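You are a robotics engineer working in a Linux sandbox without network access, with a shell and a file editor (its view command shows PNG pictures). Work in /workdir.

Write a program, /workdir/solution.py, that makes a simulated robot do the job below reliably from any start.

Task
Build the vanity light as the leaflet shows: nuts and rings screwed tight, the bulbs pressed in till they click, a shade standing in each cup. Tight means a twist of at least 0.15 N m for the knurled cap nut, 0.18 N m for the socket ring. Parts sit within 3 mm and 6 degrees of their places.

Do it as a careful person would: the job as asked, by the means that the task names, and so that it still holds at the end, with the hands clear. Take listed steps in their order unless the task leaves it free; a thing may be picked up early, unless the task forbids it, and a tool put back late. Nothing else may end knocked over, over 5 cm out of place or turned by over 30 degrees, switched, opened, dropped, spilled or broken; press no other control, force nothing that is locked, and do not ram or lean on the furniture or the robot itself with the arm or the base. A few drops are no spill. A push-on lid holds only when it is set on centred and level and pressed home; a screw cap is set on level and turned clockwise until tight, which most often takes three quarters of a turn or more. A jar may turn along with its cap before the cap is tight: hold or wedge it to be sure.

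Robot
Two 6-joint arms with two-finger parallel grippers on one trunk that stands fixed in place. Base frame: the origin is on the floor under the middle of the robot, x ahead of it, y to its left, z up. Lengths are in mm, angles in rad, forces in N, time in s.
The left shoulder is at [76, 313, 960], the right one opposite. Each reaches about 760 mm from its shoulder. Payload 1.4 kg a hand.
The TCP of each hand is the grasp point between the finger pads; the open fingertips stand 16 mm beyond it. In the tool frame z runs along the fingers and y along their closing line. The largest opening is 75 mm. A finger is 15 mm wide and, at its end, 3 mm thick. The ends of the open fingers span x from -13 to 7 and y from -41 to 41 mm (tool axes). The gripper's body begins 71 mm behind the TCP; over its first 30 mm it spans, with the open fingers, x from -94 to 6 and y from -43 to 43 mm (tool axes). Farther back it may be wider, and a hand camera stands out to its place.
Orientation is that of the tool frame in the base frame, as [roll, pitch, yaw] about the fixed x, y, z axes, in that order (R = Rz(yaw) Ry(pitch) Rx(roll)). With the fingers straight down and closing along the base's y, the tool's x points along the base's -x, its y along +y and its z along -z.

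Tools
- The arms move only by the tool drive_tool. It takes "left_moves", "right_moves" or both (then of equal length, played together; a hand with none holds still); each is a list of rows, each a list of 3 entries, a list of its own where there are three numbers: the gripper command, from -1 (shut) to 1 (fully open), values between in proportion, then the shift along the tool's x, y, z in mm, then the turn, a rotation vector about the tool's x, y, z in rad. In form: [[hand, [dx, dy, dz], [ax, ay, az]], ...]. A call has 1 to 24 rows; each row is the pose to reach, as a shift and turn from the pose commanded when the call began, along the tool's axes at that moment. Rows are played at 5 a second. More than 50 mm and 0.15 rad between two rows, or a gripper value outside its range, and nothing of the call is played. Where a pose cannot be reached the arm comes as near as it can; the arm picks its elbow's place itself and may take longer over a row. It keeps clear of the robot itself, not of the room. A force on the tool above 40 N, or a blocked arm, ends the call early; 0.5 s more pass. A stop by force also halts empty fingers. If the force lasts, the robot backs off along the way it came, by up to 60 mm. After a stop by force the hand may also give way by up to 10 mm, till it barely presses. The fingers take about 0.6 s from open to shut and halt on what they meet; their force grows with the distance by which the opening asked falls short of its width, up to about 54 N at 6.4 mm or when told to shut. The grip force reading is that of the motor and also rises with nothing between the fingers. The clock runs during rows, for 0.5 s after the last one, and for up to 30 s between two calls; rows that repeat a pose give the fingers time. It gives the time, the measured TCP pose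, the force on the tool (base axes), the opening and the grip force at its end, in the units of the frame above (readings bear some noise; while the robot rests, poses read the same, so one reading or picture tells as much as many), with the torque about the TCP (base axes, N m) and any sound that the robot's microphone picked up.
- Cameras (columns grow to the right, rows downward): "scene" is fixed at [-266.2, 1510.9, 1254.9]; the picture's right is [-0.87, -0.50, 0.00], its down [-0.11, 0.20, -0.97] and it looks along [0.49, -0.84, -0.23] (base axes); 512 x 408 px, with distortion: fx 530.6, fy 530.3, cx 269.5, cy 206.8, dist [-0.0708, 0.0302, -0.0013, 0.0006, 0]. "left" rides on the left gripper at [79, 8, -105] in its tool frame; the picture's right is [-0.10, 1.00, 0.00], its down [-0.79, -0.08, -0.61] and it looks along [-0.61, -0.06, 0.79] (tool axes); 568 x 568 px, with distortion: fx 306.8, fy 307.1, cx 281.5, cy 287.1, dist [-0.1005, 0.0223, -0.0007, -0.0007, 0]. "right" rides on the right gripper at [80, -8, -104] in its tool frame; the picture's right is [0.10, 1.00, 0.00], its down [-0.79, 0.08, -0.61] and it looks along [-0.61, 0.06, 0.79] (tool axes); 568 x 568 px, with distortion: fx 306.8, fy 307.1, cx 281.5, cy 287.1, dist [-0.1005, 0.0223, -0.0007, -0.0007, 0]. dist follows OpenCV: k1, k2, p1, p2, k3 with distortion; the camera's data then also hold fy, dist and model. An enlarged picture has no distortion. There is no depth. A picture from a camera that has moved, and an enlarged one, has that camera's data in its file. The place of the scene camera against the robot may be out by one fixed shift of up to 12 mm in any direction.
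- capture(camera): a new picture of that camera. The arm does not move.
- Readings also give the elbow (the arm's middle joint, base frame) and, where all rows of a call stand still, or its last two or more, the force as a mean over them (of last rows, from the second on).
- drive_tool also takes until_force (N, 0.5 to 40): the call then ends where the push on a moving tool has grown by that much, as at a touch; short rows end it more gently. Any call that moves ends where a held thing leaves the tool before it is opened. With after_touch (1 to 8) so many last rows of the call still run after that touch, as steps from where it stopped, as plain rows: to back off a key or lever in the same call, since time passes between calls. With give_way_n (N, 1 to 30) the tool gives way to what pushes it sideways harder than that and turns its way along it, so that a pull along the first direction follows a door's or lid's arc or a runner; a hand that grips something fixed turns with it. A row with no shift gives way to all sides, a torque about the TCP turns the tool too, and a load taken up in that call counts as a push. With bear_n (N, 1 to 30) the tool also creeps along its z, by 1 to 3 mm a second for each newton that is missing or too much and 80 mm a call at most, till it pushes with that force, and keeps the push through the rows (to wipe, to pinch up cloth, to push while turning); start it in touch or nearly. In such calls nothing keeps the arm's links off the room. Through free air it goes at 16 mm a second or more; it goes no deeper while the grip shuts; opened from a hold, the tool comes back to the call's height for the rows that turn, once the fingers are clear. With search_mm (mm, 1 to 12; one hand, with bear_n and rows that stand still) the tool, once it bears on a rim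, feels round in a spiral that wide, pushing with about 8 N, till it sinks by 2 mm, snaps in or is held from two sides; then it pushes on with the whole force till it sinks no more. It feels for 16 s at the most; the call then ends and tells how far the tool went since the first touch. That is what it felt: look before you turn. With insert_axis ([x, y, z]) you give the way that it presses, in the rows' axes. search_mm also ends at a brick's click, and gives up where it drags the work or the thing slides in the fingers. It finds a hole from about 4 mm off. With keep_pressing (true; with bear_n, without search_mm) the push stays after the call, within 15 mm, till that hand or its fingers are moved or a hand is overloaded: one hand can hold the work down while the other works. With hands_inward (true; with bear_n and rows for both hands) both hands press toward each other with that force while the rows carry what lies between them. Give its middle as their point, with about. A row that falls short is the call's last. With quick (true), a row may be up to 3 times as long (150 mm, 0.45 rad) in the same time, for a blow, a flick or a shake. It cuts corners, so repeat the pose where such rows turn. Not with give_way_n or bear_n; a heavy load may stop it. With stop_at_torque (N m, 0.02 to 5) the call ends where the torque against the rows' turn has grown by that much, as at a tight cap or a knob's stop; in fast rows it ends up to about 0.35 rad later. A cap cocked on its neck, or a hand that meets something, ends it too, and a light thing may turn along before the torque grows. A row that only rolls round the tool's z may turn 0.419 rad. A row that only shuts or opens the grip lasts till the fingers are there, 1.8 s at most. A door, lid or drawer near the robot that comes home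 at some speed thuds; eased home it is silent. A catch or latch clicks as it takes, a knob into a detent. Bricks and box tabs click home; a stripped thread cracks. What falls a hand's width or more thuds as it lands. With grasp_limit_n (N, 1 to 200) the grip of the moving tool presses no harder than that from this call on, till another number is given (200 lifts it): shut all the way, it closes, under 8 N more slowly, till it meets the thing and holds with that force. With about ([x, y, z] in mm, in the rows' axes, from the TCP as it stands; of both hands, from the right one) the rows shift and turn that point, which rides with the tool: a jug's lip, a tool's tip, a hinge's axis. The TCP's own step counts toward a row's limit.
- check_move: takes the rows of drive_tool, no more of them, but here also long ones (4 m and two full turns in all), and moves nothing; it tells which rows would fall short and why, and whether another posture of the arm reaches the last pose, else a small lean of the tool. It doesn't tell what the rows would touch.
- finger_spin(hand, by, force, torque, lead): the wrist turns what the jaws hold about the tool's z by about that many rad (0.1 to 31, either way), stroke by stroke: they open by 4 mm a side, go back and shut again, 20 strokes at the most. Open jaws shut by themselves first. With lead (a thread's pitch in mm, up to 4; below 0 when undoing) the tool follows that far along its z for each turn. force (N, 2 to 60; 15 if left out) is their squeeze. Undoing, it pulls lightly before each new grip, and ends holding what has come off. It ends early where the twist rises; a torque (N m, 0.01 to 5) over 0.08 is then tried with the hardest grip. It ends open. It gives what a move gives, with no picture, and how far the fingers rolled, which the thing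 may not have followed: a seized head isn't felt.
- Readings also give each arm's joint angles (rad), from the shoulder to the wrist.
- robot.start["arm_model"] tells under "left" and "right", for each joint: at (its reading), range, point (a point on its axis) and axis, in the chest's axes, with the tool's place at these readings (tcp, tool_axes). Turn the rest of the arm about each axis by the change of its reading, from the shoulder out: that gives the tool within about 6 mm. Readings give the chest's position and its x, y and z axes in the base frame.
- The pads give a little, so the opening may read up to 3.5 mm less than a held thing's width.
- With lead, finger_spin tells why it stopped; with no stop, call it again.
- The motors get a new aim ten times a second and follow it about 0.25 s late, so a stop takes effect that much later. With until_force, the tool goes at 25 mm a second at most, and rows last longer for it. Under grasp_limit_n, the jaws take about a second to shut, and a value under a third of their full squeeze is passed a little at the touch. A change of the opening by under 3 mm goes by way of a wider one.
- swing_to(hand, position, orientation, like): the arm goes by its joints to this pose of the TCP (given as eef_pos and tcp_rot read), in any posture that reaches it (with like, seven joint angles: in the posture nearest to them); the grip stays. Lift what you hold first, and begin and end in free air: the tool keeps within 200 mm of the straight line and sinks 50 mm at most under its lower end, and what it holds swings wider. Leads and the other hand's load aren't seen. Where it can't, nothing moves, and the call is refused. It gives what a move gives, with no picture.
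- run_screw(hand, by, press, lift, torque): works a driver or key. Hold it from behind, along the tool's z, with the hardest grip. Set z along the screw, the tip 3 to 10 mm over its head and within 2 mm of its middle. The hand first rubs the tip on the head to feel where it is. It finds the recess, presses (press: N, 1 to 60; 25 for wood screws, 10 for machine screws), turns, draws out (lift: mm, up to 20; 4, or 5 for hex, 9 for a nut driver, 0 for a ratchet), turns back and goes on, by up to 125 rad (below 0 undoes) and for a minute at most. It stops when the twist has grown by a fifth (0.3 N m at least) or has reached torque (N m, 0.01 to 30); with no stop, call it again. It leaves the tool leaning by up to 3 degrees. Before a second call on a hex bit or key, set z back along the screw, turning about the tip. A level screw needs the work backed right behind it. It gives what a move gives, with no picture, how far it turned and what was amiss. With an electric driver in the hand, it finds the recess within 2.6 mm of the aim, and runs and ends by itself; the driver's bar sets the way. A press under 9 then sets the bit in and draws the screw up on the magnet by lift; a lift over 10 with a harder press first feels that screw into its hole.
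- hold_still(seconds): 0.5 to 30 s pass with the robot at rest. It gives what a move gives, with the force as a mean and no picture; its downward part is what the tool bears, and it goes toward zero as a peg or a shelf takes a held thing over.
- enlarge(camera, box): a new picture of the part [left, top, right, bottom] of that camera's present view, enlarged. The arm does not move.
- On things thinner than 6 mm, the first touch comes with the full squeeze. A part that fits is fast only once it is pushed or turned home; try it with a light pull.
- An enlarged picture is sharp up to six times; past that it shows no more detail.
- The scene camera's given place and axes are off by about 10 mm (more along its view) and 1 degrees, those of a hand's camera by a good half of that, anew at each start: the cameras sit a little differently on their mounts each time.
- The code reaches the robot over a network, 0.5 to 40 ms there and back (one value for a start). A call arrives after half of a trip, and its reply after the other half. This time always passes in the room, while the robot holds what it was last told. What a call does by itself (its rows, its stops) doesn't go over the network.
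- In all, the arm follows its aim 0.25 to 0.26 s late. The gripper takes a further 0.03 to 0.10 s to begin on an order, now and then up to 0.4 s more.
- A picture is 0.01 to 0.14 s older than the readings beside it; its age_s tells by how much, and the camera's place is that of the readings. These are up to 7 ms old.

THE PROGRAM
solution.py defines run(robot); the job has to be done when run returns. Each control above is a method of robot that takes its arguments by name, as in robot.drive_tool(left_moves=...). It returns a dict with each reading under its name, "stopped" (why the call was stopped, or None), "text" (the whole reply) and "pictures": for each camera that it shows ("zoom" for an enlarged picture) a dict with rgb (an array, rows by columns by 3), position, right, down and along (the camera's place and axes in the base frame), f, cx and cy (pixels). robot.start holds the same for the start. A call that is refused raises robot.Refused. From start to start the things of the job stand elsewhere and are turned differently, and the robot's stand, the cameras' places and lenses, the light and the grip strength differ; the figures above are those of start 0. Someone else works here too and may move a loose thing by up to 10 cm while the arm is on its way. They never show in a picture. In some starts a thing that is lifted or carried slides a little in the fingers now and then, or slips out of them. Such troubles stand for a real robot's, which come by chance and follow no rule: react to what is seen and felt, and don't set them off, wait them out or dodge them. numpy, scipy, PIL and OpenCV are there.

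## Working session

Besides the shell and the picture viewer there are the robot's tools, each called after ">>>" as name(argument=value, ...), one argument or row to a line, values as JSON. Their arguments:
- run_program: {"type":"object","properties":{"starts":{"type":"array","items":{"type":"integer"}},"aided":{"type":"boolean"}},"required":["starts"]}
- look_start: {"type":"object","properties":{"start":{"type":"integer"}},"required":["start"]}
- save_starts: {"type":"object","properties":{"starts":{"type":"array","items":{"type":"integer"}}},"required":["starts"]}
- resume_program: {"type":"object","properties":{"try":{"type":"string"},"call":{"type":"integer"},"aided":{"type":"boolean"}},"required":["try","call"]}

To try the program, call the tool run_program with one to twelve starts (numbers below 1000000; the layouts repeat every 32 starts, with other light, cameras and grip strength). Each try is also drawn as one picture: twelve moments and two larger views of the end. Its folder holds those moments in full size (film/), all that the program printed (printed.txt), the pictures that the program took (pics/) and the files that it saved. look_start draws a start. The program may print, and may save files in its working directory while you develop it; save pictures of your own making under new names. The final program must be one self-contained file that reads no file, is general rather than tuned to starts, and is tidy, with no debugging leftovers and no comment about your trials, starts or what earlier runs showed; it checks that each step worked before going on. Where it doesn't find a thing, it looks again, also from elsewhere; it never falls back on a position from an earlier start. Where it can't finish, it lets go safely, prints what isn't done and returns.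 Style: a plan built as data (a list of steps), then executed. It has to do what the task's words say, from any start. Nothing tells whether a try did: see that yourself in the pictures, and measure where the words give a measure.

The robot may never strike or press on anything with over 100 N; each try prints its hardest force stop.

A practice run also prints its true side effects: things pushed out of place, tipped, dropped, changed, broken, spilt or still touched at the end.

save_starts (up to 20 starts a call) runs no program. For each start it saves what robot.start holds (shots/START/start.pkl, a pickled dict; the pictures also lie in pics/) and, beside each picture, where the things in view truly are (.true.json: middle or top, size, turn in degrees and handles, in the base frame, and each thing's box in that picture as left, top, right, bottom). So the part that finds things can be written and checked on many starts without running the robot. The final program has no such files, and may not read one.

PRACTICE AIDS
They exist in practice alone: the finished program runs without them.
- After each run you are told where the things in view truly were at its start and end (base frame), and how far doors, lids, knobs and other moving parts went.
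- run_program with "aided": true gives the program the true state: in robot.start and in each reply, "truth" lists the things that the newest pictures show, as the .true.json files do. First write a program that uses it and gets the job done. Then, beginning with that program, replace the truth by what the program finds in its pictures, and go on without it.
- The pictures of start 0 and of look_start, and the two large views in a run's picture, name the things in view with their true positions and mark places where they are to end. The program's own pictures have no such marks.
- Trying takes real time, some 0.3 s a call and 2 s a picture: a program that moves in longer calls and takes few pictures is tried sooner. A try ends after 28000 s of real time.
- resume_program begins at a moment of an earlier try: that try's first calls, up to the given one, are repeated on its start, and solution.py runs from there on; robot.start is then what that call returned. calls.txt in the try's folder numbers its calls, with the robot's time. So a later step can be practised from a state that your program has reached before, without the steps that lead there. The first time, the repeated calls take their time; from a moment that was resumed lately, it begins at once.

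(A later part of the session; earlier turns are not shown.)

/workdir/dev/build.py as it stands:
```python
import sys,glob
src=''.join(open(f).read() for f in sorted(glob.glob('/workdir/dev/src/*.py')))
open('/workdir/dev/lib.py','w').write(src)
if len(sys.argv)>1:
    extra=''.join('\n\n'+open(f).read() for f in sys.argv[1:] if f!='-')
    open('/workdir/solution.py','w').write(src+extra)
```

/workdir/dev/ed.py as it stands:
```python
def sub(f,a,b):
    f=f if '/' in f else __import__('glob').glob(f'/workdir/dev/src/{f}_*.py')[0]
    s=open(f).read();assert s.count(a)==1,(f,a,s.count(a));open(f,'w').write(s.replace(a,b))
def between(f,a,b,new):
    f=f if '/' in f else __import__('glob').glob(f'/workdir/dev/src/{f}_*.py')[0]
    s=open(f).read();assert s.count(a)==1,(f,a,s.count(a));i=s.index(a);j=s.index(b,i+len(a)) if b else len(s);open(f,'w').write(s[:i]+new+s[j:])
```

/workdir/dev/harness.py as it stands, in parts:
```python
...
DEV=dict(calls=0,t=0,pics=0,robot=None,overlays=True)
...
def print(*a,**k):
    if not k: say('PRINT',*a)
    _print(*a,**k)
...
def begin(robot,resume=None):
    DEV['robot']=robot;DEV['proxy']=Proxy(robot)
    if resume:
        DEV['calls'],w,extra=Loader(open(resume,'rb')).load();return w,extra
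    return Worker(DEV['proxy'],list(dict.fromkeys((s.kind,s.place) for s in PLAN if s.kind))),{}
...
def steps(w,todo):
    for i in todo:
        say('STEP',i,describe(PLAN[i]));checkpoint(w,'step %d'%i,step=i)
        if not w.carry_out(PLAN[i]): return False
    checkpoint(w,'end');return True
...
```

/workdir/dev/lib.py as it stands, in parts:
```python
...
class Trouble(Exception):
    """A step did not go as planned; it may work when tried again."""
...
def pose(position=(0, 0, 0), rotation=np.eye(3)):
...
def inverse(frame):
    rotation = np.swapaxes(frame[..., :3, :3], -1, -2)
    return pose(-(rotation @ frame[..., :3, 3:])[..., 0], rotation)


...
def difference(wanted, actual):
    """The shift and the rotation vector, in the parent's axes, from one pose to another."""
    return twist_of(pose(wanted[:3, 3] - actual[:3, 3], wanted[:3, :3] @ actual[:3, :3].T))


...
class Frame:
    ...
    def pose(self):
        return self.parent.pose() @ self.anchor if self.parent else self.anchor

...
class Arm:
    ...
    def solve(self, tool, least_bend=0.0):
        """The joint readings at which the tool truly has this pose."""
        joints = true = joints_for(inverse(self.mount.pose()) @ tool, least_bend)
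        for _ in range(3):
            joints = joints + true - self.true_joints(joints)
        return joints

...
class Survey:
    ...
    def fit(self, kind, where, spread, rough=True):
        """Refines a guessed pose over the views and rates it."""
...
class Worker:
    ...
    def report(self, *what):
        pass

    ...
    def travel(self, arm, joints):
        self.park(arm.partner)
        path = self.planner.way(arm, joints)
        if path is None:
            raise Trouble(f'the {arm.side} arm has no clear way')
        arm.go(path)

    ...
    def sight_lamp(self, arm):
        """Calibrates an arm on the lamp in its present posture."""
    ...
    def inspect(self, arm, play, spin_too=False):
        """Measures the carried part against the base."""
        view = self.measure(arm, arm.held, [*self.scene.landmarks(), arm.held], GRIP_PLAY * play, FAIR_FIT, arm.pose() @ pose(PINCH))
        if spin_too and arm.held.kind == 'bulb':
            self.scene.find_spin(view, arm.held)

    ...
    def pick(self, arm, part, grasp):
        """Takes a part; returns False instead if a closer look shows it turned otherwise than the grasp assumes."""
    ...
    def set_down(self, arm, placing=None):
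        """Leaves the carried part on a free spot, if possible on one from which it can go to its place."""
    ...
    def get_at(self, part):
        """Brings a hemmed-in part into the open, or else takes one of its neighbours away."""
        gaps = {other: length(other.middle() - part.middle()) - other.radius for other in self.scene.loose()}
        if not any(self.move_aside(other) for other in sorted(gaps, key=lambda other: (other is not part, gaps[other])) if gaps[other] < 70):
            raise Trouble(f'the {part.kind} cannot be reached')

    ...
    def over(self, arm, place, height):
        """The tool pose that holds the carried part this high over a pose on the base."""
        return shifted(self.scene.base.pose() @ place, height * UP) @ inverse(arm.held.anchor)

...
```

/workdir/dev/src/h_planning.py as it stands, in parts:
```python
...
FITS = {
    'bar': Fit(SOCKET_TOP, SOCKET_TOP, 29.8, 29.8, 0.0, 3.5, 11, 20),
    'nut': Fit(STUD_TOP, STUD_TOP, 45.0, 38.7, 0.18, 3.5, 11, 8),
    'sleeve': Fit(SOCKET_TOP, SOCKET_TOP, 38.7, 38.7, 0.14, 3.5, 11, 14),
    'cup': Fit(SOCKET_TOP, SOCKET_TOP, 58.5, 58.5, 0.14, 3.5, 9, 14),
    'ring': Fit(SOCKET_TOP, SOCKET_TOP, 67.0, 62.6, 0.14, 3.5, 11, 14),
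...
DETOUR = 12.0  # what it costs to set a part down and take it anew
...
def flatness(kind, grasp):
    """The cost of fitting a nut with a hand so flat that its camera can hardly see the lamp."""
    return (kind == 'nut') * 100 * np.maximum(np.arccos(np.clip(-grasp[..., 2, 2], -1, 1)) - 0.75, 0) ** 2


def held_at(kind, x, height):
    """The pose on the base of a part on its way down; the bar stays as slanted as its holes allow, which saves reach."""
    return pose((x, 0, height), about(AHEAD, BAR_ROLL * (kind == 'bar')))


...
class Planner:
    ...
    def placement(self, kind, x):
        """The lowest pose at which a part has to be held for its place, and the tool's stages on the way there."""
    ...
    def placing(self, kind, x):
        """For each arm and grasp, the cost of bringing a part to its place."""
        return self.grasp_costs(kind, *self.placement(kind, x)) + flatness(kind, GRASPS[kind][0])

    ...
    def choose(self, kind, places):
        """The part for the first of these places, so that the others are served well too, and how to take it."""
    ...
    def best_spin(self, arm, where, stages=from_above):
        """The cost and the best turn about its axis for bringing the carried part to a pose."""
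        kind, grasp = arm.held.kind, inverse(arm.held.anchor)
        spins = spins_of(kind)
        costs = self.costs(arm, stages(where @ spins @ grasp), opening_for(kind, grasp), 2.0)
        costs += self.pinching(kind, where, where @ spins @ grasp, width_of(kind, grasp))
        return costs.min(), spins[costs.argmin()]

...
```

```bash
cd /workdir/dev; cat src/i_skills.py
```

```text
# --------------------------------------------------------------------------
# The worker: looking round, fetching parts and fitting them
# --------------------------------------------------------------------------

# Places to look at, ahead of and beside the base's middle, with the heading, slant and distance of the look.
LOOKS = np.array([(-60, 0, -0.5, 0.7, 450), (-40, 30, -1.3, 0.5, 380), (-50, 60, 0.1, 0.45, 330),
                  (-20, -20, -0.8, 0.85, 300), (-170, 40, 0.45, 0.25, 330), (-150, 230, 0, 0.25, 340),
                  (70, 260, 0, 0.65, 370), (-70, 260, -1.3, 0.5, 360), (-10, 200, -0.7, 0.45, 330)])
CLOSE_LOOKS = [(-1.2, 0.6), (0.8, 0.6), (-0.2, 0.6), (-0.3, 0.15), (-1.7, 0.4)]
LOOK_SPREAD = np.array([40, 40, 0.35, 0.12, 30])
# The fixtures: where to expect each from the base's middle, its turn, and how far off that may be.
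FIXTURES = [('table', (-280, 0, 0), 0, on_table(8, 0.01)),
            ('left leaflet', (55, 195, 0), 0, np.array([12, 12, 0.1, 0.002, 0.04, 0.005])),
            ('right leaflet', (55, -195, 0), 0, np.array([12, 12, 0.1, 0.002, 0.04, 0.005])),
            ('rack', (-90, 0, 0), -np.pi / 2, on_table(10, 0.03))]
GRIP_PLAY = np.array([1.0, 0.1, 1.0, 0.005, 0.03, 0.005])  # how a part can move between the pads
TIGHT_TWIST = 0.32  # N m, about twice what the leaflet asks for
BACK_SWING, MOST_TURNS = 10.0, 15
SLOT_PLAY = 0.22  # rad that a bulb can turn to either side in its socket, with the give of the pads
# Tries at a mouth: how many times as short of it to begin, how far aside, with which turn and with which push.
TRIES = [(1, 0, 0, 3.2), (1.3, 0, 0.06, 4), (1.2, 1, -0.06, 4), (1.2, -1, 0.12, 4.8), (1.5, 0, -0.12, 4.8), (1, 0, 0, 5.5)]


class Worker:
    def __init__(self, robot, needed):
        """`needed` lists the kind and the place of each part of the lamp."""
        self.scene = Scene(robot)
        self.planner = Planner(self.scene)
        self.scene.base = self.scene.add('base', pose((560, -40, TABLE_HEIGHT), about(UP, -np.pi / 2)), on_table(55, 0.03))
        self.needed, self.mounted, self.fixtures = needed, {}, []
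        self.troubles = (Trouble, robot.Refused, np.linalg.LinAlgError)

    def beside_base(self, place, yaw=0.0):
        return self.scene.base.pose() @ pose(rotation=about(UP, np.pi / 2)) @ pose(place, about(UP, yaw))

    def offset(self, part, place):
        """Where a part is from a pose on the base."""
        return (inverse(self.scene.base.pose() @ place) @ part.pose())[:3, 3]

    def report(self, *what):
        pass

    # Getting about

    def park(self, arm):
        parked = arm.solve(pose((300, 450 * arm.sign, 1020), tool_axes(0, 0.2)))
        if np.abs(arm.joints - parked).max() > 0.1:
            path = self.planner.way(arm, parked)
            if path is None:
                raise Trouble(f'the {arm.side} arm has no clear way out')
            arm.go(path)

    def travel(self, arm, joints):
        self.park(arm.partner)
        path = self.planner.way(arm, joints)
        if path is None:
            raise Trouble(f'the {arm.side} arm has no clear way')
        arm.go(path)

    # Looking

    def look_at(self, arm, target, heading, slant, distance):
        """A picture of a place, which also calibrates the arm on the base; None if that fails."""
        joints = self.planner.viewpoint(arm, target, heading * arm.sign, slant, distance, TABLE_HEIGHT + 160)
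        if joints is None or self.planner.way(arm, joints) is None:
            return None
        arm.grip = FULL_OPENING
        self.travel(arm, joints)
        view = arm.picture()
        self.scene.see_fingers(view)
        tries, enough = (2, GOOD_FIT) if arm.calibrated else (30, SURE_FIT)
        arm.calibrated |= self.scene.observe(view, [self.scene.base], 10000, tries, enough).get(self.scene.base, 0) > enough
        return view if arm.calibrated else None

    def look_round(self, arm, looks):
        """Pictures of places near the base, one after the other."""
        self.park(arm.partner)
        for ahead, aside, *look in looks:
            if view := self.look_at(arm, self.beside_base((ahead, aside * arm.sign, 0))[:3, 3], *look):
                yield view

    def look_closely(self, kind, where):
        """A survey of enlarged pictures of the place where a part may be."""
        survey, (middle, radius) = Survey(self.scene, 0.8), BOUNDS[kind]
        middle = carry(where, middle)
        for arm in sorted(self.scene.arms, key=lambda arm: -arm.sign * middle[1]):
            self.park(arm.partner)
            for heading, slant in CLOSE_LOOKS:
                if self.look_at(arm, middle, heading, slant, 280):
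                    survey.keep(arm.close_up(middle, 70 + 2 * radius))
                    if len(survey.views_of_part(kind, where, 3)) == 3:
                        return survey
        return survey

    def find_base(self, looks):
        for arm in self.scene.arms:
            if any(self.look_round(arm, looks)):
                self.fixtures = [self.scene.add(kind, self.beside_base(place, yaw), on_table(1), self.scene.base)
                                 for kind, place, yaw, _ in FIXTURES]
                self.scene.table = self.fixtures[0]
                return
        raise Trouble('the base is not in sight')

    def take_stock(self, kind=None):
        """Brings the scene up to date; while a part (of this kind) is missing, looks again from other places."""
        for stray in (0, 1, 1.5):
            looks = LOOKS + stray * LOOK_SPREAD * self.scene.random.normal(size=LOOKS.shape)
            if not self.fixtures:
                self.find_base(looks)
            survey = Survey(self.scene)
            for arm in self.scene.arms:
                for view in self.look_round(arm, looks):
                    survey.keep(view)
            if not any(kind in (None, missing) for missing in self.find_parts(survey)):
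                return

    def find_parts(self, survey):
        """Keeps the parts that are still where they were and seeks the others; returns the kinds not found."""
        for part in self.scene.loose():
            where, spread = part.pose(), resting_spread(part.kind, part.pose(), 2)
            if not (is_upright(where) and survey.refit(part, where, spread, GOOD_FIT)):
                close = self.look_closely(part.kind, where) if self.scene.may_rest(part) else None
                if not (close and close.refit(part, where, np.maximum(spread, TUMBLED / 2), CLOSE_FIT)):
                    self.scene.things.remove(part)
        known = Counter(thing.kind for thing in self.scene.things)
        missing = list((Counter(kind for kind, _ in self.needed) - known).elements())
        self.fit_fixtures(survey)
        if 'bar' in missing:
            survey.accept(survey.find_bar(), missing, BAR_FIT)
        survey.find_upright(missing)
        self.fit_fixtures(survey)
        for kind in sorted(set(missing) & set(FOOT_RADIUS)):
            finds = []
            for suspect in survey.suspects(kind):
                finds += self.look_closely(kind, suspect.where).find_near(suspect)
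                survey.accept(finds, missing)
                if kind not in missing:
                    break
            survey.accept(finds, missing, CLOSE_FIT)
        self.report('missing', missing)
        return missing

    def fit_fixtures(self, survey):
        for thing, (_, place, yaw, spread) in zip(self.fixtures, FIXTURES):
            survey.refit(thing, self.beside_base(place, yaw), spread, FAIR_FIT)

    def sight_lamp(self, arm):
        """Calibrates an arm on the lamp in its present posture."""
        view, landmarks = arm.picture(), self.scene.landmarks()
        for cup in landmarks[:-1]:
            cup.loosen(on_table(0.3) * [1, 1, 0, 0, 0, 0])
        if max(self.scene.observe(view, landmarks, tries=3, enough=FAIR_FIT).values(), default=1) < FAIR_FIT:
            arm.doubt()
            self.scene.observe(view, landmarks, 10000, 12)

    def check_around(self, arm, point):
        """Makes sure that the loose parts near a point still stand where they stood."""
        fits = self.scene.observe(arm.picture(), [self.scene.base] + self.scene.loose(), tries=3)
        for part, quality in fits.items():
            if part is not self.scene.base and quality < GOOD_FIT and length(part.middle() - point) < 200:
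                self.measure(arm, part, [part], resting_spread(part.kind, part.pose(), 1.5), 0.25)

    def measure(self, arm, part, things, spread, enough=GOOD_FIT, axes=None):
        """Fits a part and some other things in a close view, more widely if the first try fails; a hidden part passes."""
        view = arm.picture() if part.kind == 'bar' else arm.close_up(part.middle(), max(100, 2.6 * part.radius))
        for widening, tries in ((1, 1), (3, 8)):
            part.loosen(widening * np.asarray(spread), axes)
            fits = self.scene.observe(view, things, tries=tries)
            if fits.get(part, 0) > enough or (part not in fits and tries == 1):
                return view
            things = [part]
        raise Trouble(f'the {part.kind} is not where it should be')

    def inspect(self, arm, play, spin_too=False):
        """Measures the carried part against the base."""
        view = self.measure(arm, arm.held, [*self.scene.landmarks(), arm.held], GRIP_PLAY * play, FAIR_FIT, arm.pose() @ pose(PINCH))
        if spin_too and arm.held.kind == 'bulb':
            self.scene.find_spin(view, arm.held)

    # Taking and leaving

    def settle(self, arm, tool):
        """Takes the pinch the last few millimetres down, without touching what is below."""
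        wanted = tool @ pose(PINCH)
        for _ in range(3):
            lowered = arm.trimmed(pose(PINCH), wanted, [9, 9, 0.1, 9, 9, 9], SHOULDER)
            miss = difference(wanted, arm.pose(lowered) @ pose(PINCH))[:3]
            if abs(miss @ tool[:3, 1]) < 2 and abs(miss @ np.cross(tool[:3, 1], UP)) < 1.5:
                break
            arm.steady(arm.trimmed(pose(PINCH), wanted, [0.3, 0.3, 0.1, 0.01, 0.01, 0.02], SHOULDER + SMOOTH_JOINTS))
        arm.sink((arm.pose() @ pose(PINCH) - wanted)[2, 3])

    def pick(self, arm, part, grasp):
        """Takes a part; returns False instead if a closer look shows it turned otherwise than the grasp assumes."""
        assumed = part.pose()
        hover = arm.solve(raised(assumed @ grasp, HOVER))
        arm.grip = opening_for(part.kind, grasp)
        if np.abs(arm.joints - hover).max() > 0.1:
            self.travel(arm, self.planner.drawn_back(arm, hover, TABLE_HEIGHT + 150, 0)[0])
            self.check_around(arm, part.middle())
        self.travel(arm, hover)
        view = self.measure(arm, part, [part], resting_spread(part.kind, assumed, 1), GOOD_FIT if is_upright(assumed) else FAIR_FIT)
        if part.kind == 'bulb' and not part.examined:
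            self.scene.find_spin(view, part)
            part.examined = True
            if length(difference(part.pose(), assumed)[3:]) > 0.15:
                return False
        arm.glide(arm.before_sinking(part.pose() @ grasp, 6))
        self.measure(arm, part, [part], resting_spread(part.kind, part.pose(), 0.5), FAIR_FIT)
        self.settle(arm, part.pose() @ grasp)
        self.report('grasp', difference(part.pose() @ grasp @ pose(PINCH), arm.pose() @ pose(PINCH)))
        arm.set_grip(0, HANDLING[part.kind].squeeze)
        if abs(arm.opening - width_of(part.kind, grasp) + 1) > 4:
            raise Trouble(f'the fingers missed the {part.kind}')
        part.came_from = part.pose()
        self.take_over(arm, part)
        lifted = raised(arm.pose(), HOVER)
        arm.glide(lifted, 14)
        if (lifted - arm.pose())[2, 3] > 0.6 * HOVER:
            self.let_go(arm, part.came_from, HOVER)
            raise Trouble(f'the {part.kind} does not come up')
        return True

    @staticmethod
    def take_over(arm, part):
        """Notes that a part now rides on the hand, centred between the pads."""
        pinch = arm.pose() @ pose(PINCH)
        gripped = carry(inverse(part.pose()), pinch[:3, 3]) * ([1, 0, 1] if part.kind == 'bar' else UP)
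        off_centre = carry(inverse(pinch) @ part.pose(), gripped)[1]
        part.put(shifted(part.pose(), -off_centre * pinch[:3, 1]), [1, 0.3, 1, 0.02, 0.04, 0.03], arm, pinch)
        arm.held = part

    def let_go(self, arm, where, rise):
        """Opens the hand from a part that comes to rest at this pose, and draws it up."""
        part, arm.held = arm.held, None
        opening = opening_for(part.kind, inverse(part.anchor))
        part.put(where, on_table(1, 0.02), self.scene.base)
        part.examined = False
        arm.release(opening)
        arm.glide(raised(arm.pose(), rise), 14)

    def set_down(self, arm, placing=None):
        """Leaves the carried part on a free spot, if possible on one from which it can go to its place."""
        part = arm.held
        options = [(20 * DETOUR, part.came_from)]
        placing = 0 * GRASPS[part.kind][0][..., 0, 0] if placing is None else placing
        for spot, _, onward in self.planner.stopovers(part, part.came_from, placing):
            cost, spin = self.planner.best_spin(arm, spot)
            options.append((cost + onward, spot @ spin))
        edge = self.scene.table.pose()[0, 3]
        spot = min(options, key=lambda option: option[0] + 3 * np.exp((edge - option[1][0, 3]) / 50))[1]
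        self.travel(arm, arm.solve(shifted(spot, 25 * UP) @ inverse(part.anchor)))
        self.scene.observe(arm.picture(), [self.scene.base] + [other for other in self.scene.loose() if other is not part])
        with suppress(Trouble):  # a part that has turned in the fingers is set down all the same
            self.inspect(arm, 2)
        arm.glide(arm.before_sinking(spot @ inverse(part.anchor), 6))
        self.settle(arm, shifted(spot, -UP) @ inverse(part.anchor))
        self.let_go(arm, shifted(spot, (part.pose() - spot)[:3, 3] * [1, 1, 0]), HOVER)

    def move_aside(self, part):
        """Takes a part to a free spot, by its ends if no usual grasp reaches it; says if it could."""
        placing = self.planner.placing(part.kind, dict(self.needed)[part.kind])
        for _ in range(2):
            cost, arm, grasp = self.planner.detour(part, placing)
            if not np.isfinite(cost):
                cost, arm, grasp = self.planner.endwise(part)
            self.report('detour', cost, grasp[2, 1], part)
            if np.isfinite(cost) and self.pick(arm, part, grasp):
                self.inspect(arm, 2, True)
                self.set_down(arm, placing)
                return True
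        return False

    def get_at(self, part):
        """Brings a hemmed-in part into the open, or else takes one of its neighbours away."""
        gaps = {other: length(other.middle() - part.middle()) - other.radius for other in self.scene.loose()}
        if not any(self.move_aside(other) for other in sorted(gaps, key=lambda other: (other is not part, gaps[other])) if gaps[other] < 70):
            raise Trouble(f'the {part.kind} cannot be reached')

    def make_room(self, *_):
        """Moves aside each part that the growing lamp would hem in."""
        for part in self.planner.hemmed_in([key for key in self.needed if key not in self.mounted]):
            self.move_aside(part)

    def fetch(self, kind, x):
        """Takes a part in such a way that it can go to its place; returns the arm and the part's turn there."""
        places = [x] + [other for key, other in self.needed if key == kind and other != x and (kind, other) not in self.mounted]
        for _ in range(8):
            part, (cost, arm, grasp) = self.planner.choose(kind, places)
            self.report('choice', arm.side, cost, np.degrees(np.arctan2(-grasp[2, 0], -grasp[2, 2])), grasp[:3, 3])
            if not np.isfinite(cost):
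                self.get_at(part)
            elif self.pick(arm, part, grasp):
                self.inspect(arm, 2, True)
                cost, spin = self.planner.best_spin(arm, *self.planner.placement(kind, x))
                if cost + 1.5 * flatness(kind, inverse(part.anchor)) < DETOUR:
                    return arm, spin
                self.set_down(arm, self.planner.placing(kind, x))
        raise Trouble(f'no grasp suits the {kind}')

    # Fitting

    def over(self, arm, place, height):
        """The tool pose that holds the carried part this high over a pose on the base."""
        return shifted(self.scene.base.pose() @ place, height * UP) @ inverse(arm.held.anchor)

    def aimed(self, arm, place):
        """Joints near the present ones that put the carried part at a pose on the base."""
        turns = {'bar': [0.004, 0.02, 0.001], 'bulb': [0.02, 0.02, 0.01]}.get(arm.held.kind, [0.02, 0.02, 0.05])
        return arm.trimmed(arm.held.anchor, self.scene.base.pose() @ place, [0.1] * 3 + turns, SHOULDER + SMOOTH_JOINTS)

    def upright(self, arm, place):
        """Joints that hold the carried part upright at the level of a pose on the base, over where it now is."""
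        return arm.solve(self.over(arm, place @ pose(self.offset(arm.held, place) * [1, 1, 0]), 0))

    def enter(self, arm, mouth):
        """Slants the carried part so that its low edge drops in, drags it till it catches, and rights it."""
        part, fit = arm.held, FITS[arm.held.kind]
        facing = (inverse(self.scene.base.pose()) @ arm.pose() @ arm.camera.anchor)[:3, 2] * [1, 1, 0]
        facing = unit({'bar': LEFT, 'bulb': np.sign(facing)}.get(part.kind, facing))
        way = facing * np.sign(fit.short)
        for short, aside, yaw, push in TRIES:
            start = mouth[:3, 3] - short * fit.short * facing + aside * np.cross(facing, UP)
            axes = about(np.cross(facing, UP), fit.slant) @ about(UP, yaw * (part.kind == 'bulb')) @ mouth[:3, :3]
            arm.glide(arm.before_sinking(self.over(arm, pose(start, axes), 0), 8), 8)
            self.inspect(arm, 0.7)
            arm.drag(self.aimed(arm, pose(start - UP, axes)), self.scene.base.pose()[:3, :3] @ way, short * abs(fit.short) + fit.beyond, push)
            self.report('dragged', short, difference(part.pose(), self.scene.base.pose() @ mouth), arm.reply[arm.side + '_contact_force'])
            if length(self.offset(part, mouth)[:2]) < 8:
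                depth = np.clip(self.offset(part, mouth)[2], -9, -5)
                turned = shifted(mouth, depth * UP) @ pose(rotation=about(UP, yaw * (part.kind == 'bulb')))
                arm.wriggle(self.upright(arm, turned), push / 2)
                self.report('righted', difference(part.pose(), self.scene.base.pose() @ mouth))
                self.inspect(arm, [0.7, 0.7, 0.7, 0.7, 1.5, 0.7])
                self.report('entered', difference(part.pose(), self.scene.base.pose() @ mouth), arm.camera.pose()[:3, 2])
                offset = self.offset(part, mouth)
                if fit.rest - fit.mouth - 4 < offset[2] < -2.7 and length(offset[:2]) < fit.astray:
                    return
            arm.glide(shifted(arm.pose(), (9 - min(self.offset(part, mouth)[2], 0)) * UP), 6)
        raise Trouble(f'the {part.kind} did not go on')

    def lower(self, arm, place):
        """Works the carried part down as far as the fingers can follow; let go there, it slides home."""
        heights = np.arange(0, 25, 2.0)
        joints = arm.solve(np.array([self.over(arm, place, height) for height in heights]))
        gaps = np.minimum(*(self.scene.clearance(arm, joints, opening) for opening in (arm.opening, opening_for(arm.held.kind))))
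        lowest, before = max(heights[gaps < 2] + 2, default=0), np.inf
        for _ in range(12):
            height = self.offset(arm.held, place)[2]
            stuck = height > before - 4
            self.report('lowered', lowest, self.offset(arm.held, place))
            if height < lowest + (9 if stuck else 3.5):
                return
            if stuck:
                arm.glide(self.over(arm, place, height + 6), 6)
                self.inspect(arm, 2)
            arm.wriggle(arm.solve(self.over(arm, place, max(height - 15, lowest - 1))))
            before = height
        raise Trouble(f'the {arm.held.kind} is stuck on its way down')

    def press_home(self, arm, place):
        """Pushes the carried part in, ever harder and leaning it either way, till it clicks."""
        forward = unit(np.cross((inverse(self.scene.base.pose()) @ arm.pose())[:3, 1], UP))
        for force, shift in ((4, 0), (6, 0), (7, 2.5), (7, -2.5), (8, 5), (8, -5)):
            if arm.held.clicked:
                return
            arm.wriggle(arm.solve(self.over(arm, shifted(place, shift * forward), 0)), force)
            self.report('home', force, self.offset(arm.held, place), arm.reply[arm.side + '_contact_force'])
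        if not arm.held.clicked:
            raise Trouble(f'the {arm.held.kind} did not click')

    def straighten(self, arm):
        """Turns a seated bulb, lightly held, against one side of its slot and then back to the middle."""
        axis = pose(arm.held.pose()[:3, 3])
        angles = SLOT_PLAY * np.add.outer([1, 0, -1, -1, -1, -0.5, 0], [0, 1, -1])
        tools = axis @ pose(rotation=about(UP, angles)) @ inverse(axis) @ arm.pose()
        costs = self.planner.costs(arm, tools, arm.opening)
        self.report('turns', costs)
        if np.isfinite(costs).any():
            with suppress(Slip):
                arm.set_grip(0, 9)
                arm.follow(arm.solve(tools[:, costs.argmin()]))

    def in_place(self, part, x, lowest, highest):
        """Whether a part stands upright at its place, with its foot between two heights; a bulb must have clicked."""
        where = inverse(self.scene.base.pose()) @ part.pose()
        play = 5 if part.kind == 'bulb' else 2.5
        self.report('seat', where[:3, 3] - [x, 0, lowest], part)
        return (length(where[:2, 3] - [x, 0]) < 6 and lowest - play < where[2, 3] < highest + play and where[2, 2] > 0.99
                and (part.clicked or part.kind != 'bulb'))

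    def check_seat(self, arm, part, x, lowest, highest):
        """Looks at a part on the lamp, and counts it as mounted only if it is in place."""
        expected, joints, grip = part.pose(), arm.joints, arm.grip
        spread = np.array([0.5, 0.5, 1.5 + (highest - lowest) / 3, 0.01, 0.01, 0.005])
        part.fitted = False
        self.mounted.pop((part.kind, x), None)
        self.sight_lamp(arm)
        with suppress(Trouble):
            self.measure(arm, part, [*self.scene.landmarks(), part], spread, FAIR_FIT)
            if self.in_place(part, x, lowest, highest):
                return self.note_mounted(part, x, lowest, highest)
        if not (self.look_closely(part.kind, expected).refit(part, expected, spread, SURVEY_FIT) and self.in_place(part, x, lowest, highest)):
            raise Trouble(f'the {part.kind} does not sit in its place')
        self.note_mounted(part, x, lowest, highest)
        arm.grip = grip
        self.travel(arm, joints)

    def note_mounted(self, part, x, lowest, highest):
        """Takes a part to stand upright at its place, within the play that it has there."""
        along, across, height = self.offset(part, pose((x, 0, 0)))
        foot = np.clip([x + along, across, height], [x - 0.8, -0.8, lowest], [x + 0.8, 0.8, highest])
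        spread = [0.6, 0.6, 0.2 + (highest - lowest) / 4, 0.003, 0.003, 0.003]
        part.put(self.scene.base.pose() @ pose(foot), spread, self.scene.base)
        part.fitted, self.mounted[part.kind, x] = True, part

    def put_on(self, kind, x):
        fit = FITS[kind]
        for part in self.scene.loose():
            if part.kind == kind and self.in_place(part, x, fit.seat, fit.rest):
                return self.note_mounted(part, x, fit.seat, fit.rest)
        for part in self.scene.loose():
            offset = self.offset(part, pose((x, 0, PAN_TOP)))
            if offset[2] > 0 and length(offset[:2]) < 30 + part.radius:
                self.move_aside(part)
        arm, spin = self.fetch(kind, x)
        part = arm.held
        clear, mouth, rest = (held_at(kind, x, height) @ spin for height in fit[:3])
        self.travel(arm, arm.solve(self.over(arm, clear, 18)))
        self.sight_lamp(arm)
        self.inspect(arm, 2, True)
        if fit.clear > fit.mouth:
            arm.glide(self.over(arm, mouth, 22))
        part.clicked = False
        self.enter(arm, mouth)
        if kind == 'bulb':
            self.press_home(arm, rest)
            self.straighten(arm)
        else:
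            self.lower(arm, rest)
        self.let_go(arm, self.scene.base.pose() @ pose((x, 0, fit.rest)) @ spin, fit.clear + 12 - fit.rest)
        self.check_seat(arm, part, x, fit.rest, fit.rest)

    def screw_tight(self, kind, x):
        if (kind, x) not in self.mounted:
            self.put_on(kind, x)
        part, fit, screwing = self.mounted[kind, x], FITS[kind], SCREWING[kind]
        arm, tools = self.planner.stroke(kind, x)
        arm.grip = screwing.apart
        self.travel(arm, arm.solve(raised(self.scene.base.pose() @ tools[0], HOVER)))
        self.check_seat(arm, part, x, fit.seat, fit.rest + 1.5)
        tools = self.scene.base.pose() @ tools
        arm.glide(raised(tools[0], BACK_SWING))
        arm.follow(spaced(arm.solve(raised(tools, BACK_SWING)), 44))
        idle, lift, stroke = arm.twist(), 0.0, STROKE_STEP * (len(tools) - 1)
        self.report('stroke', arm.side, stroke, idle, arm.pose()[2, :3])
        for _ in np.arange(0, MOST_TURNS * 2 * np.pi, stroke):
            lift = np.clip(lift + 0.7 * self.swing_back(arm, tools, lift, screwing.apart), -6, 6)
            twist = arm.turn_shut(arm.solve(tools), screwing.shut) - idle
            self.report('turned', _ + stroke, twist, arm.opening, arm.reply[arm.side + '_finger_force'], lift, ((arm.pose() - tools[-1]) @ pose(PINCH))[:3, 3])
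            if twist > 0.13:
                self.swing_back(arm, tools, lift, screwing.apart)
                if self.tighten(arm, arm.solve(tools), idle):
                    break
        else:
            raise Trouble(f'the {kind} turns without getting tight')
        arm.release(screwing.apart)
        self.swing_back(arm, tools, BACK_SWING, screwing.apart)
        arm.glide(raised(arm.pose(), HOVER - BACK_SWING), 14)
        part.put(self.scene.base.pose() @ pose((x, 0, fit.seat)), [0.3, 0.3, 1, 0, 0, 0], self.scene.base)
        self.check_seat(arm, part, x, fit.seat, fit.seat)

    def swing_back(self, arm, tools, lift, opening):
        """Takes the open hand in an arc back to the start of a stroke; returns how much too low it ends."""
        arc = arm.solve(raised(tools, BACK_SWING))
        way_back = spaced([arm.joints, *arc[:np.argmin(length(arc - arm.joints)) + 1][::-1]], 46)
        descent = np.linspace(arc[0], arm.solve(raised(tools[0], lift)), 4)
        arm.release(opening, [*way_back, *descent[1:], descent[-1]])
        self.report('back', ((arm.pose() - tools[0]) @ pose(PINCH))[:3, 3])
        if ((arm.pose() - tools[0]) @ pose(PINCH))[2, 3] > max(lift, 0) + 8:  # a finger stands on the part
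            arm.glide(raised(tools[0], 2 * BACK_SWING))
            arm.glide(raised(tools[0], lift), 6)
        return ((tools[0] - arm.pose()) @ pose(PINCH))[2, 3]

    def tighten(self, arm, path, idle):
        """One stroke in small steps with the hardest grip; says if the twist got high enough."""
        try:
            arm.set_grip(0, 200)
            for joints in spaced(path, 10):
                arm.follow([joints])
                self.report('tighten', arm.twist() - idle)
                if arm.twist() - idle > TIGHT_TWIST:
                    return True
        except Slip:
            pass
        return False
```

```bash
cd /workdir/dev; grep -n "def find_spin" -A34 src/f_scene.py; grep -ah "SPIN" ../runs/046*/log.txt | awk '{$1="";$2="";print}' | sort | uniq -c | sort -k2 | awk '{printf "%s; ", $0}' | sed 's/  */ /g'; python3 ov.py 46/136:722,728,731 size=420 cols=3
```

```text
70:    def find_spin(self, view, bulb):
71-        """Turns the belief of a bulb about its own axis to where its tongue fits a close view best."""
72-        camera = view.arm.camera.pose()
73-        expected, blockers = inverse(camera) @ bulb.pose(), self.hands(camera) + self.blockers(camera, bulb.middle(), 40, bulb)
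74-        if (view.outline(bulb.shape, expected, blockers).points[:, 2] < TONGUE - 1).sum() < 18:
75-            return
76-        covariance, options = np.diag([0.5, 0.5, 0.3, 0.02, 0.02, 0.06]) ** 2, []
77-        for spin in pose(rotation=about(UP, np.arange(-9, 9) * np.pi / 18)):
78-            if fit := track(view, bulb.shape, expected @ spin, covariance, blockers, 200):
79-                angle = twist_of(inverse(expected) @ fit.pose)[5]
80-                options.append((fit.quality + 0.05 * np.exp(-(angle / 0.15) ** 2), angle))
81-        bulb.spin(max(options, default=(0, 0))[1])
82-
83-    def observe(self, view, things, budget=5000, tries=1, enough=GOOD_FIT):
84-        """Learns from one picture; returns how well each thing fitted that should show in it."""
85-        fits = {}
86-        for thing in things:
87-            camera = view.arm.camera.pose()
88-            blockers = self.hands(camera) + self.blockers(camera, thing.middle(), thing.radius, thing)
89-            sighting = self.sight(view, thing, blockers, budget, tries)
90-            if sighting:
91-                fits[thing] = sighting.quality
92-                if sighting.quality > enough:
93-                    self.belief.learn(view.arm.camera, thing, sighting)
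94-        return fits
95-
96-    def gap_at(self, points, things=None):
97-        """How far points are from some solids, by default from all on the table."""
98-        gaps = [thing.shape.distance(carry(inverse(thing.pose()), points.reshape(-1, 3)))
99-                for thing in things or self.things if things or thing is not self.table]
100-        return np.min(gaps, 0).reshape(points.shape[:-1])
101-
102-    def may_rest(self, part):
103-        """Whether a part is near enough to something else to lie on it."""
104-        return self.gap_at(carry(part.pose(), part.shape.skin()), [thing for thing in self.things if thing is not part]).min() < 12
 1 SPIN -0.15 -0.16; 1 SPIN -0.32 -0.87; 1 SPIN -4.69 -4.65; 1 SPIN -4.96 -4.72; 1 SPIN -5.73 -5.73; 1 SPIN -6.28 -5.93; 1 SPIN -6.36 44.56; 1 SPIN -90.22 -90.40; 1 SPIN 104.12 103.12; 1 SPIN 116.36 117.01; 1 SPIN 117.82 116.35; 1 SPIN 145.90 104.62; 1 SPIN 149.13 149.00; 1 SPIN 149.81 149.14; 1 SPIN 166.31 167.64; 1 SPIN 167.60 -152.35; 1 SPIN 17.74 56.80; 1 SPIN 39.69 39.69; 1 SPIN 39.70 39.70; 1 SPIN 43.83 44.99; 1 SPIN 44.17 41.73; 1 SPIN 44.98 44.88; 1 SPIN 57.70 58.45; 1 SPIN 88.00 86.92; 1 SPIN 88.74 -3.90; 1 SPIN 89.07 87.71; 1 SPIN 89.68 89.27; 1 SPIN 90.19 90.18; 1 SPIN 90.23 90.35; 1 SPIN 90.45 92.27; 1 SPIN 90.90 91.58; 1 SPIN 90.97 96.68; 1 SPIN 91.16 91.36; 2 SPIN free before -0 after -0; 3 SPIN free before -0 after -1; 1 SPIN free before -1 after -1; 1 SPIN free before -15 after 25; 1 SPIN free before -2 after -1; 1 SPIN free before -28 after 0; 1 SPIN free before -3 after 1; 1 SPIN free before -7 after 2; 1 SPIN free before 0 after 0; 1 SPIN free before 1 after 0; 1 SPIN free before 1 after 1; 1 SPIN free before 1 after 3; 1 SPIN free before 2 after 2; 1 SPIN free before 2 after 3; 1 SPIN free before 2 after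 34; 1 SPIN free before 3 after -5; 1 SPIN free before 32 after 0; 1 SPIN free before 34 after 3; 1 SPIN free before 4 after -4; 1 SPIN free before 5 after 2; 1 SPIN held before -0 after -0; 1 SPIN held before -0 after -1; 5 SPIN held before -1 after -1; 1 SPIN held before -1 after -2; 1 SPIN held before -1 after -4; 2 SPIN held before -1 after 1; 1 SPIN held before -2 after -0; 2 SPIN held before -2 after -2; 1 SPIN held before -3 after 2; 1 SPIN held before -4 after -3; 1 SPIN held before -5 after -2; 1 SPIN held before -5 after -4; 1 SPIN held before -6 after -13; 1 SPIN held before 0 after -0; 1 SPIN held before 0 after -1; 1 SPIN held before 0 after 0; 2 SPIN held before 0 after 1; 1 SPIN held before 1 after -4; 5 SPIN held before 1 after 1; 1 SPIN held before 2 after -6; 2 SPIN held before 2 after 0; 2 SPIN held before 2 after 1; 4 SPIN held before 2 after 2; 1 SPIN held before 24 after -5; 1 SPIN held before 3 after 1; 1 SPIN held before 3 after 2; 1 SPIN held before 34 after -7; 
```

View /workdir/view/m.png

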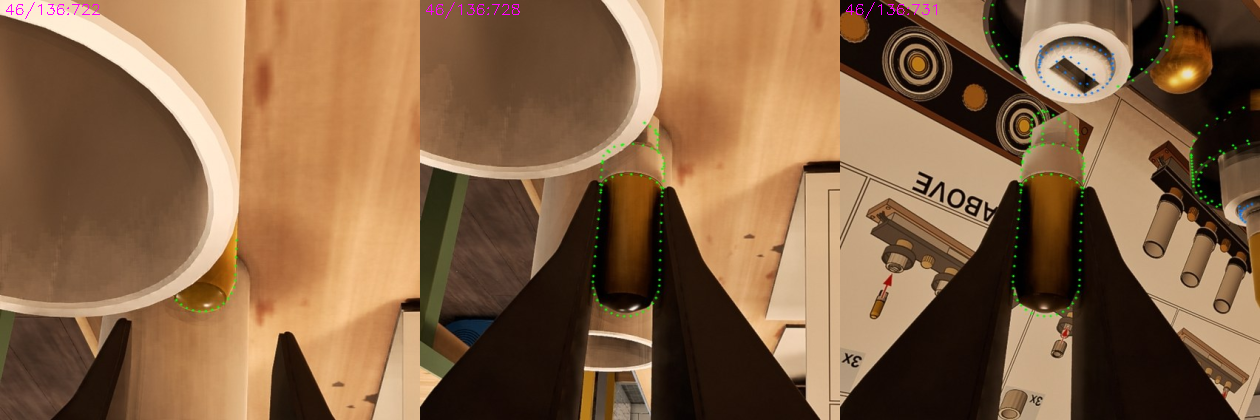

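```bash
cd /workdir/dev; cat ed.py; grep -n "def best_spin" -A22 src/h_planning.py; grep -n "def placement" -A14 src/h_planning.py; grep -n "def held_at" -B2 -A6 src/*.py; grep -n "def difference" -A6 src/a_geometry.py; for s in 109 206 139; do echo == $s; grep -a ">> tighten\|STEP.*screw" ../runs/046_start$s/log.txt | awk '/STEP/{printf "\n%s %s %s: ",$8,$10,$11} />> tighten/{printf "%s(%s) ",$5,$7}' | cut -c1-330; done
```

```text
def sub(f,a,b):
    f=f if '/' in f else __import__('glob').glob(f'/workdir/dev/src/{f}_*.py')[0]
    s=open(f).read();assert s.count(a)==1,(f,a,s.count(a));open(f,'w').write(s.replace(a,b))
def between(f,a,b,new):
    f=f if '/' in f else __import__('glob').glob(f'/workdir/dev/src/{f}_*.py')[0]
    s=open(f).read();assert s.count(a)==1,(f,a,s.count(a));i=s.index(a);j=s.index(b,i+len(a)) if b else len(s);open(f,'w').write(s[:i]+new+s[j:])
267:    def best_spin(self, arm, where, stages=from_above):
268-        """The cost and the best turn about its axis for bringing the carried part to a pose."""
269-        kind, grasp = arm.held.kind, inverse(arm.held.anchor)
270-        spins = spins_of(kind)
271-        costs = self.costs(arm, stages(where @ spins @ grasp), opening_for(kind, grasp), 2.0)
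272-        costs += self.pinching(kind, where, where @ spins @ grasp, width_of(kind, grasp))
273-        return costs.min(), spins[costs.argmin()]
274-
275-    def stroke(self, kind, x):
276-        """The arm and the tool poses on the base, in clockwise order, of a long clear stroke round a threaded part."""
277-        tilts, headings = np.arange(-0.15, 1.25, 0.1)[:, None], np.pi / 2 - np.arange(-30, 31) * STROKE_STEP
278-        heights = FITS[kind].seat + SCREWING[kind].height + fingertip_drop(tilts)
279-        tools = pose(x * AHEAD + heights[..., None] * UP, tool_axes(headings, tilts)) @ pose(-PINCH)
280-        options = []
281-        for arm in self.scene.arms:
282-            costs = self.costs(arm, [self.scene.base.pose() @ tools], SCREWING[kind].apart, 2.5)
283-            reach = self.costs(arm, from_above(self.scene.base.pose() @ tools[:, ::2]), SCREWING[kind].apart, 2.5)
284-            for count in range(2, 13):
285-                worst = np.lib.stride_tricks.sliding_window_view(costs, 2 * count + 1, 1).max(2)[:, ::2]
286-                totals = 25 / count + 0.5 * worst + 0.2 * reach[:, :worst.shape[1]]
287-                row, first = np.unravel_index(totals.argmin(), totals.shape)
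288-                options.append((totals.min(), arm, tools[row, 2 * first:2 * (first + count) + 1]))
289-        cost, arm, tools = min(options, key=lambda option: option[0])
163:    def placement(self, kind, x):
164-        """The lowest pose at which a part has to be held for its place, and the tool's stages on the way there."""
165-        fit = FITS[kind]
166-        lowest = fit.rest + (14 if kind == 'bar' else 0)
167-        slant = pose(PINCH, about(-LEFT, fit.slant)) @ pose(-PINCH)
168-
169-        def stages(tools):
170-            rises = np.linspace(0, fit.clear + 12 - lowest, 4)
171-            return [shifted(tools, rise * UP) for rise in rises] + [shifted(tools, (fit.mouth - lowest) * UP) @ slant]
172-        return self.scene.base.pose() @ held_at(kind, x, lowest), stages
173-
174-    def placing(self, kind, x):
175-        """For each arm and grasp, the cost of bringing a part to its place."""
176-        return self.grasp_costs(kind, *self.placement(kind, x)) + flatness(kind, GRASPS[kind][0])
177-
src/h_planning.py-88-
src/h_planning.py-89-
src/h_planning.py:90:def held_at(kind, x, height):
src/h_planning.py-91-    """The pose on the base of a part on its way down; the bar stays as slanted as its holes allow, which saves reach."""
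src/h_planning.py-92-    return pose((x, 0, height), about(AHEAD, BAR_ROLL * (kind == 'bar')))
src/h_planning.py-93-
src/h_planning.py-94-
src/h_planning.py-95-def raised(tool, height):
src/h_planning.py-96-    """A tool moved up by this much, but square to its closing line."""
80:def difference(wanted, actual):
81-    """The shift and the rotation vector, in the parent's axes, from one pose to another."""
82-    return twist_of(pose(wanted[:3, 3] - actual[:3, 3], wanted[:3, :3] @ actual[:3, :3].T))
83-
84-
85-def adjoint(frame):
86-    """Maps twists in a frame's axes to twists in its parent's axes."""
== 109

nut -55 mm: 0.08(-60.00) 0.22(-61.00) 0.24(-63.00) 0.27(-65.00) 0.29(-66.00) 0.33(-68.00) 
nut +55 mm: 0.13(-32.00) 0.23(-33.00) 0.29(-35.00) 0.34(-36.00) 
ring +0 mm: 0.17() 0.31() 0.29() 0.35() 
ring -110 mm: 0.02(88.00) 0.28(86.00) 0.39(85.00) 
ring +110 mm: 0.04(-158.00) 0.51(-159.00) 
== 206

nut -55 mm: 0.05(-151.00) 0.17(-152.00) 0.23(-154.00) 0.28(-155.00) 0.26(-156.00) 0.28(-158.00) 0.31(-159.00) 0.31(-161.00) 0.30(-161.00) 0.31(-161.00) 0.40(-162.00) 
nut +55 mm: 0.16(-68.00) 0.33(-68.00) 
ring +0 mm: 0.10(9.00) 0.18(8.00) 0.19(6.00) 0.27(4.00) 0.25(3.00) 0.28(2.00) 0.38(0.00) 
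ring -110 mm: 0.16() 0.26() 0.29() 0.30() 0.47() 
ring +110 mm: 0.18(-2.00) 0.16(-4.00) 0.20(-6.00) 0.16(-7.00) 0.20(-8.00) 0.21(-10.00) 0.28(-11.00) 0.28(-13.00) 0.30(-14.00) 0.35(-15.00) 
== 139

nut -55 mm: 0.11(113.00) 0.35(113.00) 
nut +55 mm: 0.13(-36.00) 0.28(-36.00) 0.33(-37.00) 
ring +0 mm: 0.00() 0.38() 
ring -110 mm: 0.17(120.00) 0.20(119.00) 0.20(117.00) 0.24(116.00) 0.19(114.00) 0.26(113.00) 0.37(111.00) 
ring +110 mm: 0.12(153.00) 0.35(152.00) 
```

```bash
cd /workdir/dev; cp -r src src_v10; cat > _e.py <<'EOF'
from ed import *
between('i','''    def fetch(self, kind, x):''','''    # Fitting
''','''    def bring(self, arm, x):
        """Carries the part in a hand to above its place; returns its turn there, or None if the grasp does not suit."""
        part = arm.held
        for _ in range(3):
            cost, spin = self.planner.best_spin(arm, *self.planner.placement(part.kind, x))
            if cost + 1.5 * flatness(part.kind, inverse(part.anchor)) >= DETOUR:
                break
            clear = held_at(part.kind, x, FITS[part.kind].clear) @ spin
            self.travel(arm, arm.solve(self.over(arm, clear, 18)))
            self.sight_lamp(arm)
            self.inspect(arm, 2, True)
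            if abs(difference(self.scene.base.pose() @ clear, part.pose())[5]) < 0.25:
                return spin
        return None

    def fetch(self, kind, x):
        """Brings a part over its place, held so that it can go on; returns the arm and the part's turn there."""
        places = [x] + [other for key, other in self.needed if key == kind and other != x and (kind, other) not in self.mounted]
        for _ in range(8):
            part, (cost, arm, grasp) = self.planner.choose(kind, places)
            self.report('choice', arm.side, cost, np.degrees(np.arctan2(-grasp[2, 0], -grasp[2, 2])), grasp[:3, 3])
            if not np.isfinite(cost):
                self.get_at(part)
            elif self.pick(arm, part, grasp):
                self.inspect(arm, 2, True)
                if (spin := self.bring(arm, x)) is not None:
                    return arm, spin
                self.set_down(arm, self.planner.placing(kind, x))
        raise Trouble(f'no grasp suits the {kind}')

''')
sub('i','''        clear, mouth, rest = (held_at(kind, x, height) @ spin for height in fit[:3])
        self.travel(arm, arm.solve(self.over(arm, clear, 18)))
        self.sight_lamp(arm)
        self.inspect(arm, 2, True)
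''','''        mouth, rest = held_at(kind, x, fit.mouth) @ spin, held_at(kind, x, fit.rest) @ spin
''')
EOF
python3 _e.py; grep -n "FITS = " -B4 -A12 src/h_planning.py; cat x18.py; grep -n "def way" -A28 src/h_planning.py
```

```text
21-}
22-# The height of a part's foot on the base: clear of all, where it meets its mouth, where it comes to rest, and at the end.
23-# Then its slant at the mouth, how far short of it it is set down (past it, if it goes in and not over), how far beyond
24-# it is dragged, and how far aside it would have to be to sink beside its mouth.
25:FITS = {
26-    'bar': Fit(SOCKET_TOP, SOCKET_TOP, 29.8, 29.8, 0.0, 3.5, 11, 20),
27-    'nut': Fit(STUD_TOP, STUD_TOP, 45.0, 38.7, 0.18, 3.5, 11, 8),
28-    'sleeve': Fit(SOCKET_TOP, SOCKET_TOP, 38.7, 38.7, 0.14, 3.5, 11, 14),
29-    'cup': Fit(SOCKET_TOP, SOCKET_TOP, 58.5, 58.5, 0.14, 3.5, 9, 14),
30-    'ring': Fit(SOCKET_TOP, SOCKET_TOP, 67.0, 62.6, 0.14, 3.5, 11, 14),
31-    'bulb': Fit(SOCKET_TOP, SOCKET_TOP, 81.0, 81.0, 0.16, -3.0, 8, 7),
32-    'shade': Fit(135.0, 74.4, 62.3, 62.3, 0.06, -1.5, 8, 7),
33-}
34-# The fingertips' height over the seat, the opening between strokes, and one at which the pads slip before a thread can strip.
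35-SCREWING = {'nut': Screwing(5.0, 32.8, 18.8), 'ring': Screwing(16.5, 47.0, 29.3)}
36-STROKE_STEP = 0.08
37-BAR_ROLL = 0.095
@guarded
def run(robot):
    w,_=begin(robot,'/workdir/runs/041_start97/cp/146.pkl');s=w.scene
    state=dict(on=False,n=0)
    f=Arm.drive
    def drive(arm,aims,grips=None,**k):
        parts=np.array_split(np.array(aims),8) if state['on'] and len(aims)>20 else [aims]
        for p in parts:
            try: f(arm,p,grips if len(parts)==1 else None,**k)
            finally:
              if state['on']:
                gaps={t.kind:round(float((s.gap_at(arm.balls(arm.joints,arm.opening)[0],[t])-arm.balls(arm.joints,arm.opening)[1]).min()),1) for t in s.things if t is not arm.held and length(t.middle()-arm.pose()[:3,3])<t.radius+200}
                say('  D',len(p),arm.opening,arm.reply[arm.side+'_contact_force'],arm.reply[arm.side+'_wrist_torque'],((arm.aim-arm.joints)*1e3).round(),(arm.joints*1e3).round(),w.offset(arm.held,pose((55,0,STUD_TOP))),{k:v for k,v in gaps.items() if v<15})
    Arm.drive=drive
    e=Worker.enter
    def enter(w,arm,m):
        state['on']=True
        try: e(w,arm,m)
        finally: state['on']=False
    Worker.enter=enter
    try: w.put_on('nut',55.0)
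    except Trouble as t: say('T',t)
319:    def way(self, arm, target):
320-        """The shortest clear path of a few simple ones, or None."""
321-        paths = [[arm.joints, target]]
322-        for height, back, forth in zip(*grid(TABLE_HEIGHT + np.array([0, 90, 130, 180, 240, 310]), *[(0, 70, 160)] * 2)):
323-            paths.append([arm.joints] + self.drawn_back(arm, arm.joints, height, back)
324-                         + self.drawn_back(arm, target, height, forth)[::-1] + [target])
325-        opening, load = max(arm.opening, 10), load_of(arm)
326-        ends = self.scene.clearance(arm, np.array([arm.joints, target]), opening, load)
327-        paths.sort(key=lambda path: row_sizes(np.array(path)).sum())
328-        for room, path in product((20, 10, 4), paths):
329-            samples = spaced(path, 14)
330-            gone = np.cumsum(row_sizes(np.vstack([arm.joints, samples])))
331-            needed = np.minimum(room, np.minimum(ends[0] + room / 200 * gone, ends[1] + room / 200 * (gone[-1] - gone)) - 4)
332-            if all((self.scene.clearance(arm, samples[first::3], opening, load) > needed[first::3]).all()
333-                   for first in range(min(3, len(samples)))):
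334-                return path[1:]
335-        return None
```

```bash
cd /workdir/dev; cat > x20.py <<'EOF'
@guarded
def run(robot):
    w,_=begin(robot,'/workdir/runs/046_start136/cp/718.pkl')
    ok=steps(w,[20])
    print('END',ok,DEV['t'])
EOF
python3 build.py harness.py x20.py; ls ../runs/046_start136/cp/718.pkl
```

```text
../runs/046_start136/cp/718.pkl
```

>>> resume_program(
  try="046_start136",
  call=718,
  aided=true,
)

```text
start 136: the program ran to its end; ended at 1798 s after 29 calls; force stops 0; side effects: none; picture: runs/047_start136/film.png
truly, at the start (base frame, mm): cover bar middle [319.0, -30.0, 744.0], turned -86.0 degrees; stem sleeve middle [511.0, 263.0, 750.0], turned 60.0 degrees; shade cup middle [330.0, 230.0, 748.0], turned 49.0 degrees; opal shade middle [455.0, -335.0, 782.0], turned -35.0 degrees; stem sleeve middle [405.0, 131.0, 750.0], turned -62.0 degrees; shade cup middle [425.0, 254.0, 748.0], turned -152.0 degrees; opal shade middle [308.0, -327.0, 782.0], turned 154.0 degrees; stem sleeve middle [409.0, 69.0, 750.0], turned -72.0 degrees; shade cup middle [636.0, 227.0, 748.0], turned -55.0 degrees; opal shade middle [587.0, -340.0, 782.0], turned -130.0 degrees; knurled cap nut middle [462.0, 185.0, 749.0], turned -70.0 degrees; knurled cap nut middle [386.0, -256.0, 749.0], turned -162.0 degrees; socket ring middle [381.0, -318.0, 753.0], turned -40.0 degrees; capsule bulb middle [475.0, 72.0, 748.0], turned 157.0 degrees; socket ring middle [304.0, -256.0, 753.0], turned 33.0 degrees; capsule bulb middle [449.0, -141.0, 766.0], turned -162.0 degrees
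truly, at the end (base frame, mm): cover bar middle [540.0, -29.0, 774.0], turned -90.0 degrees; stem sleeve middle [540.0, 80.0, 789.0], turned 40.0 degrees; shade cup middle [540.0, -140.0, 807.0], turned 0.0 degrees; opal shade middle [455.0, -335.0, 782.0], turned -35.0 degrees; stem sleeve middle [540.0, -31.0, 789.0], turned -83.0 degrees; shade cup middle [539.0, 80.0, 807.0], turned -113.0 degrees; opal shade middle [308.0, -327.0, 782.0], turned 154.0 degrees; stem sleeve middle [540.0, -140.0, 789.0], turned -103.0 degrees; shade cup middle [540.0, -30.0, 807.0], turned -86.0 degrees; opal shade middle [587.0, -340.0, 782.0], turned -130.0 degrees; knurled cap nut middle [540.0, 25.0, 788.0], turned -56.0 degrees; knurled cap nut middle [540.0, -85.0, 788.0], turned 110.0 degrees; socket ring middle [540.0, -140.0, 816.0], turned -55.0 degrees; capsule bulb middle [540.0, 80.0, 848.0], turned 96.0 degrees; socket ring middle [540.0, 80.0, 816.0], turned 57.0 degrees; capsule bulb middle [540.0, -30.0, 848.0], turned -84.0 degrees
END True 1797.7
```

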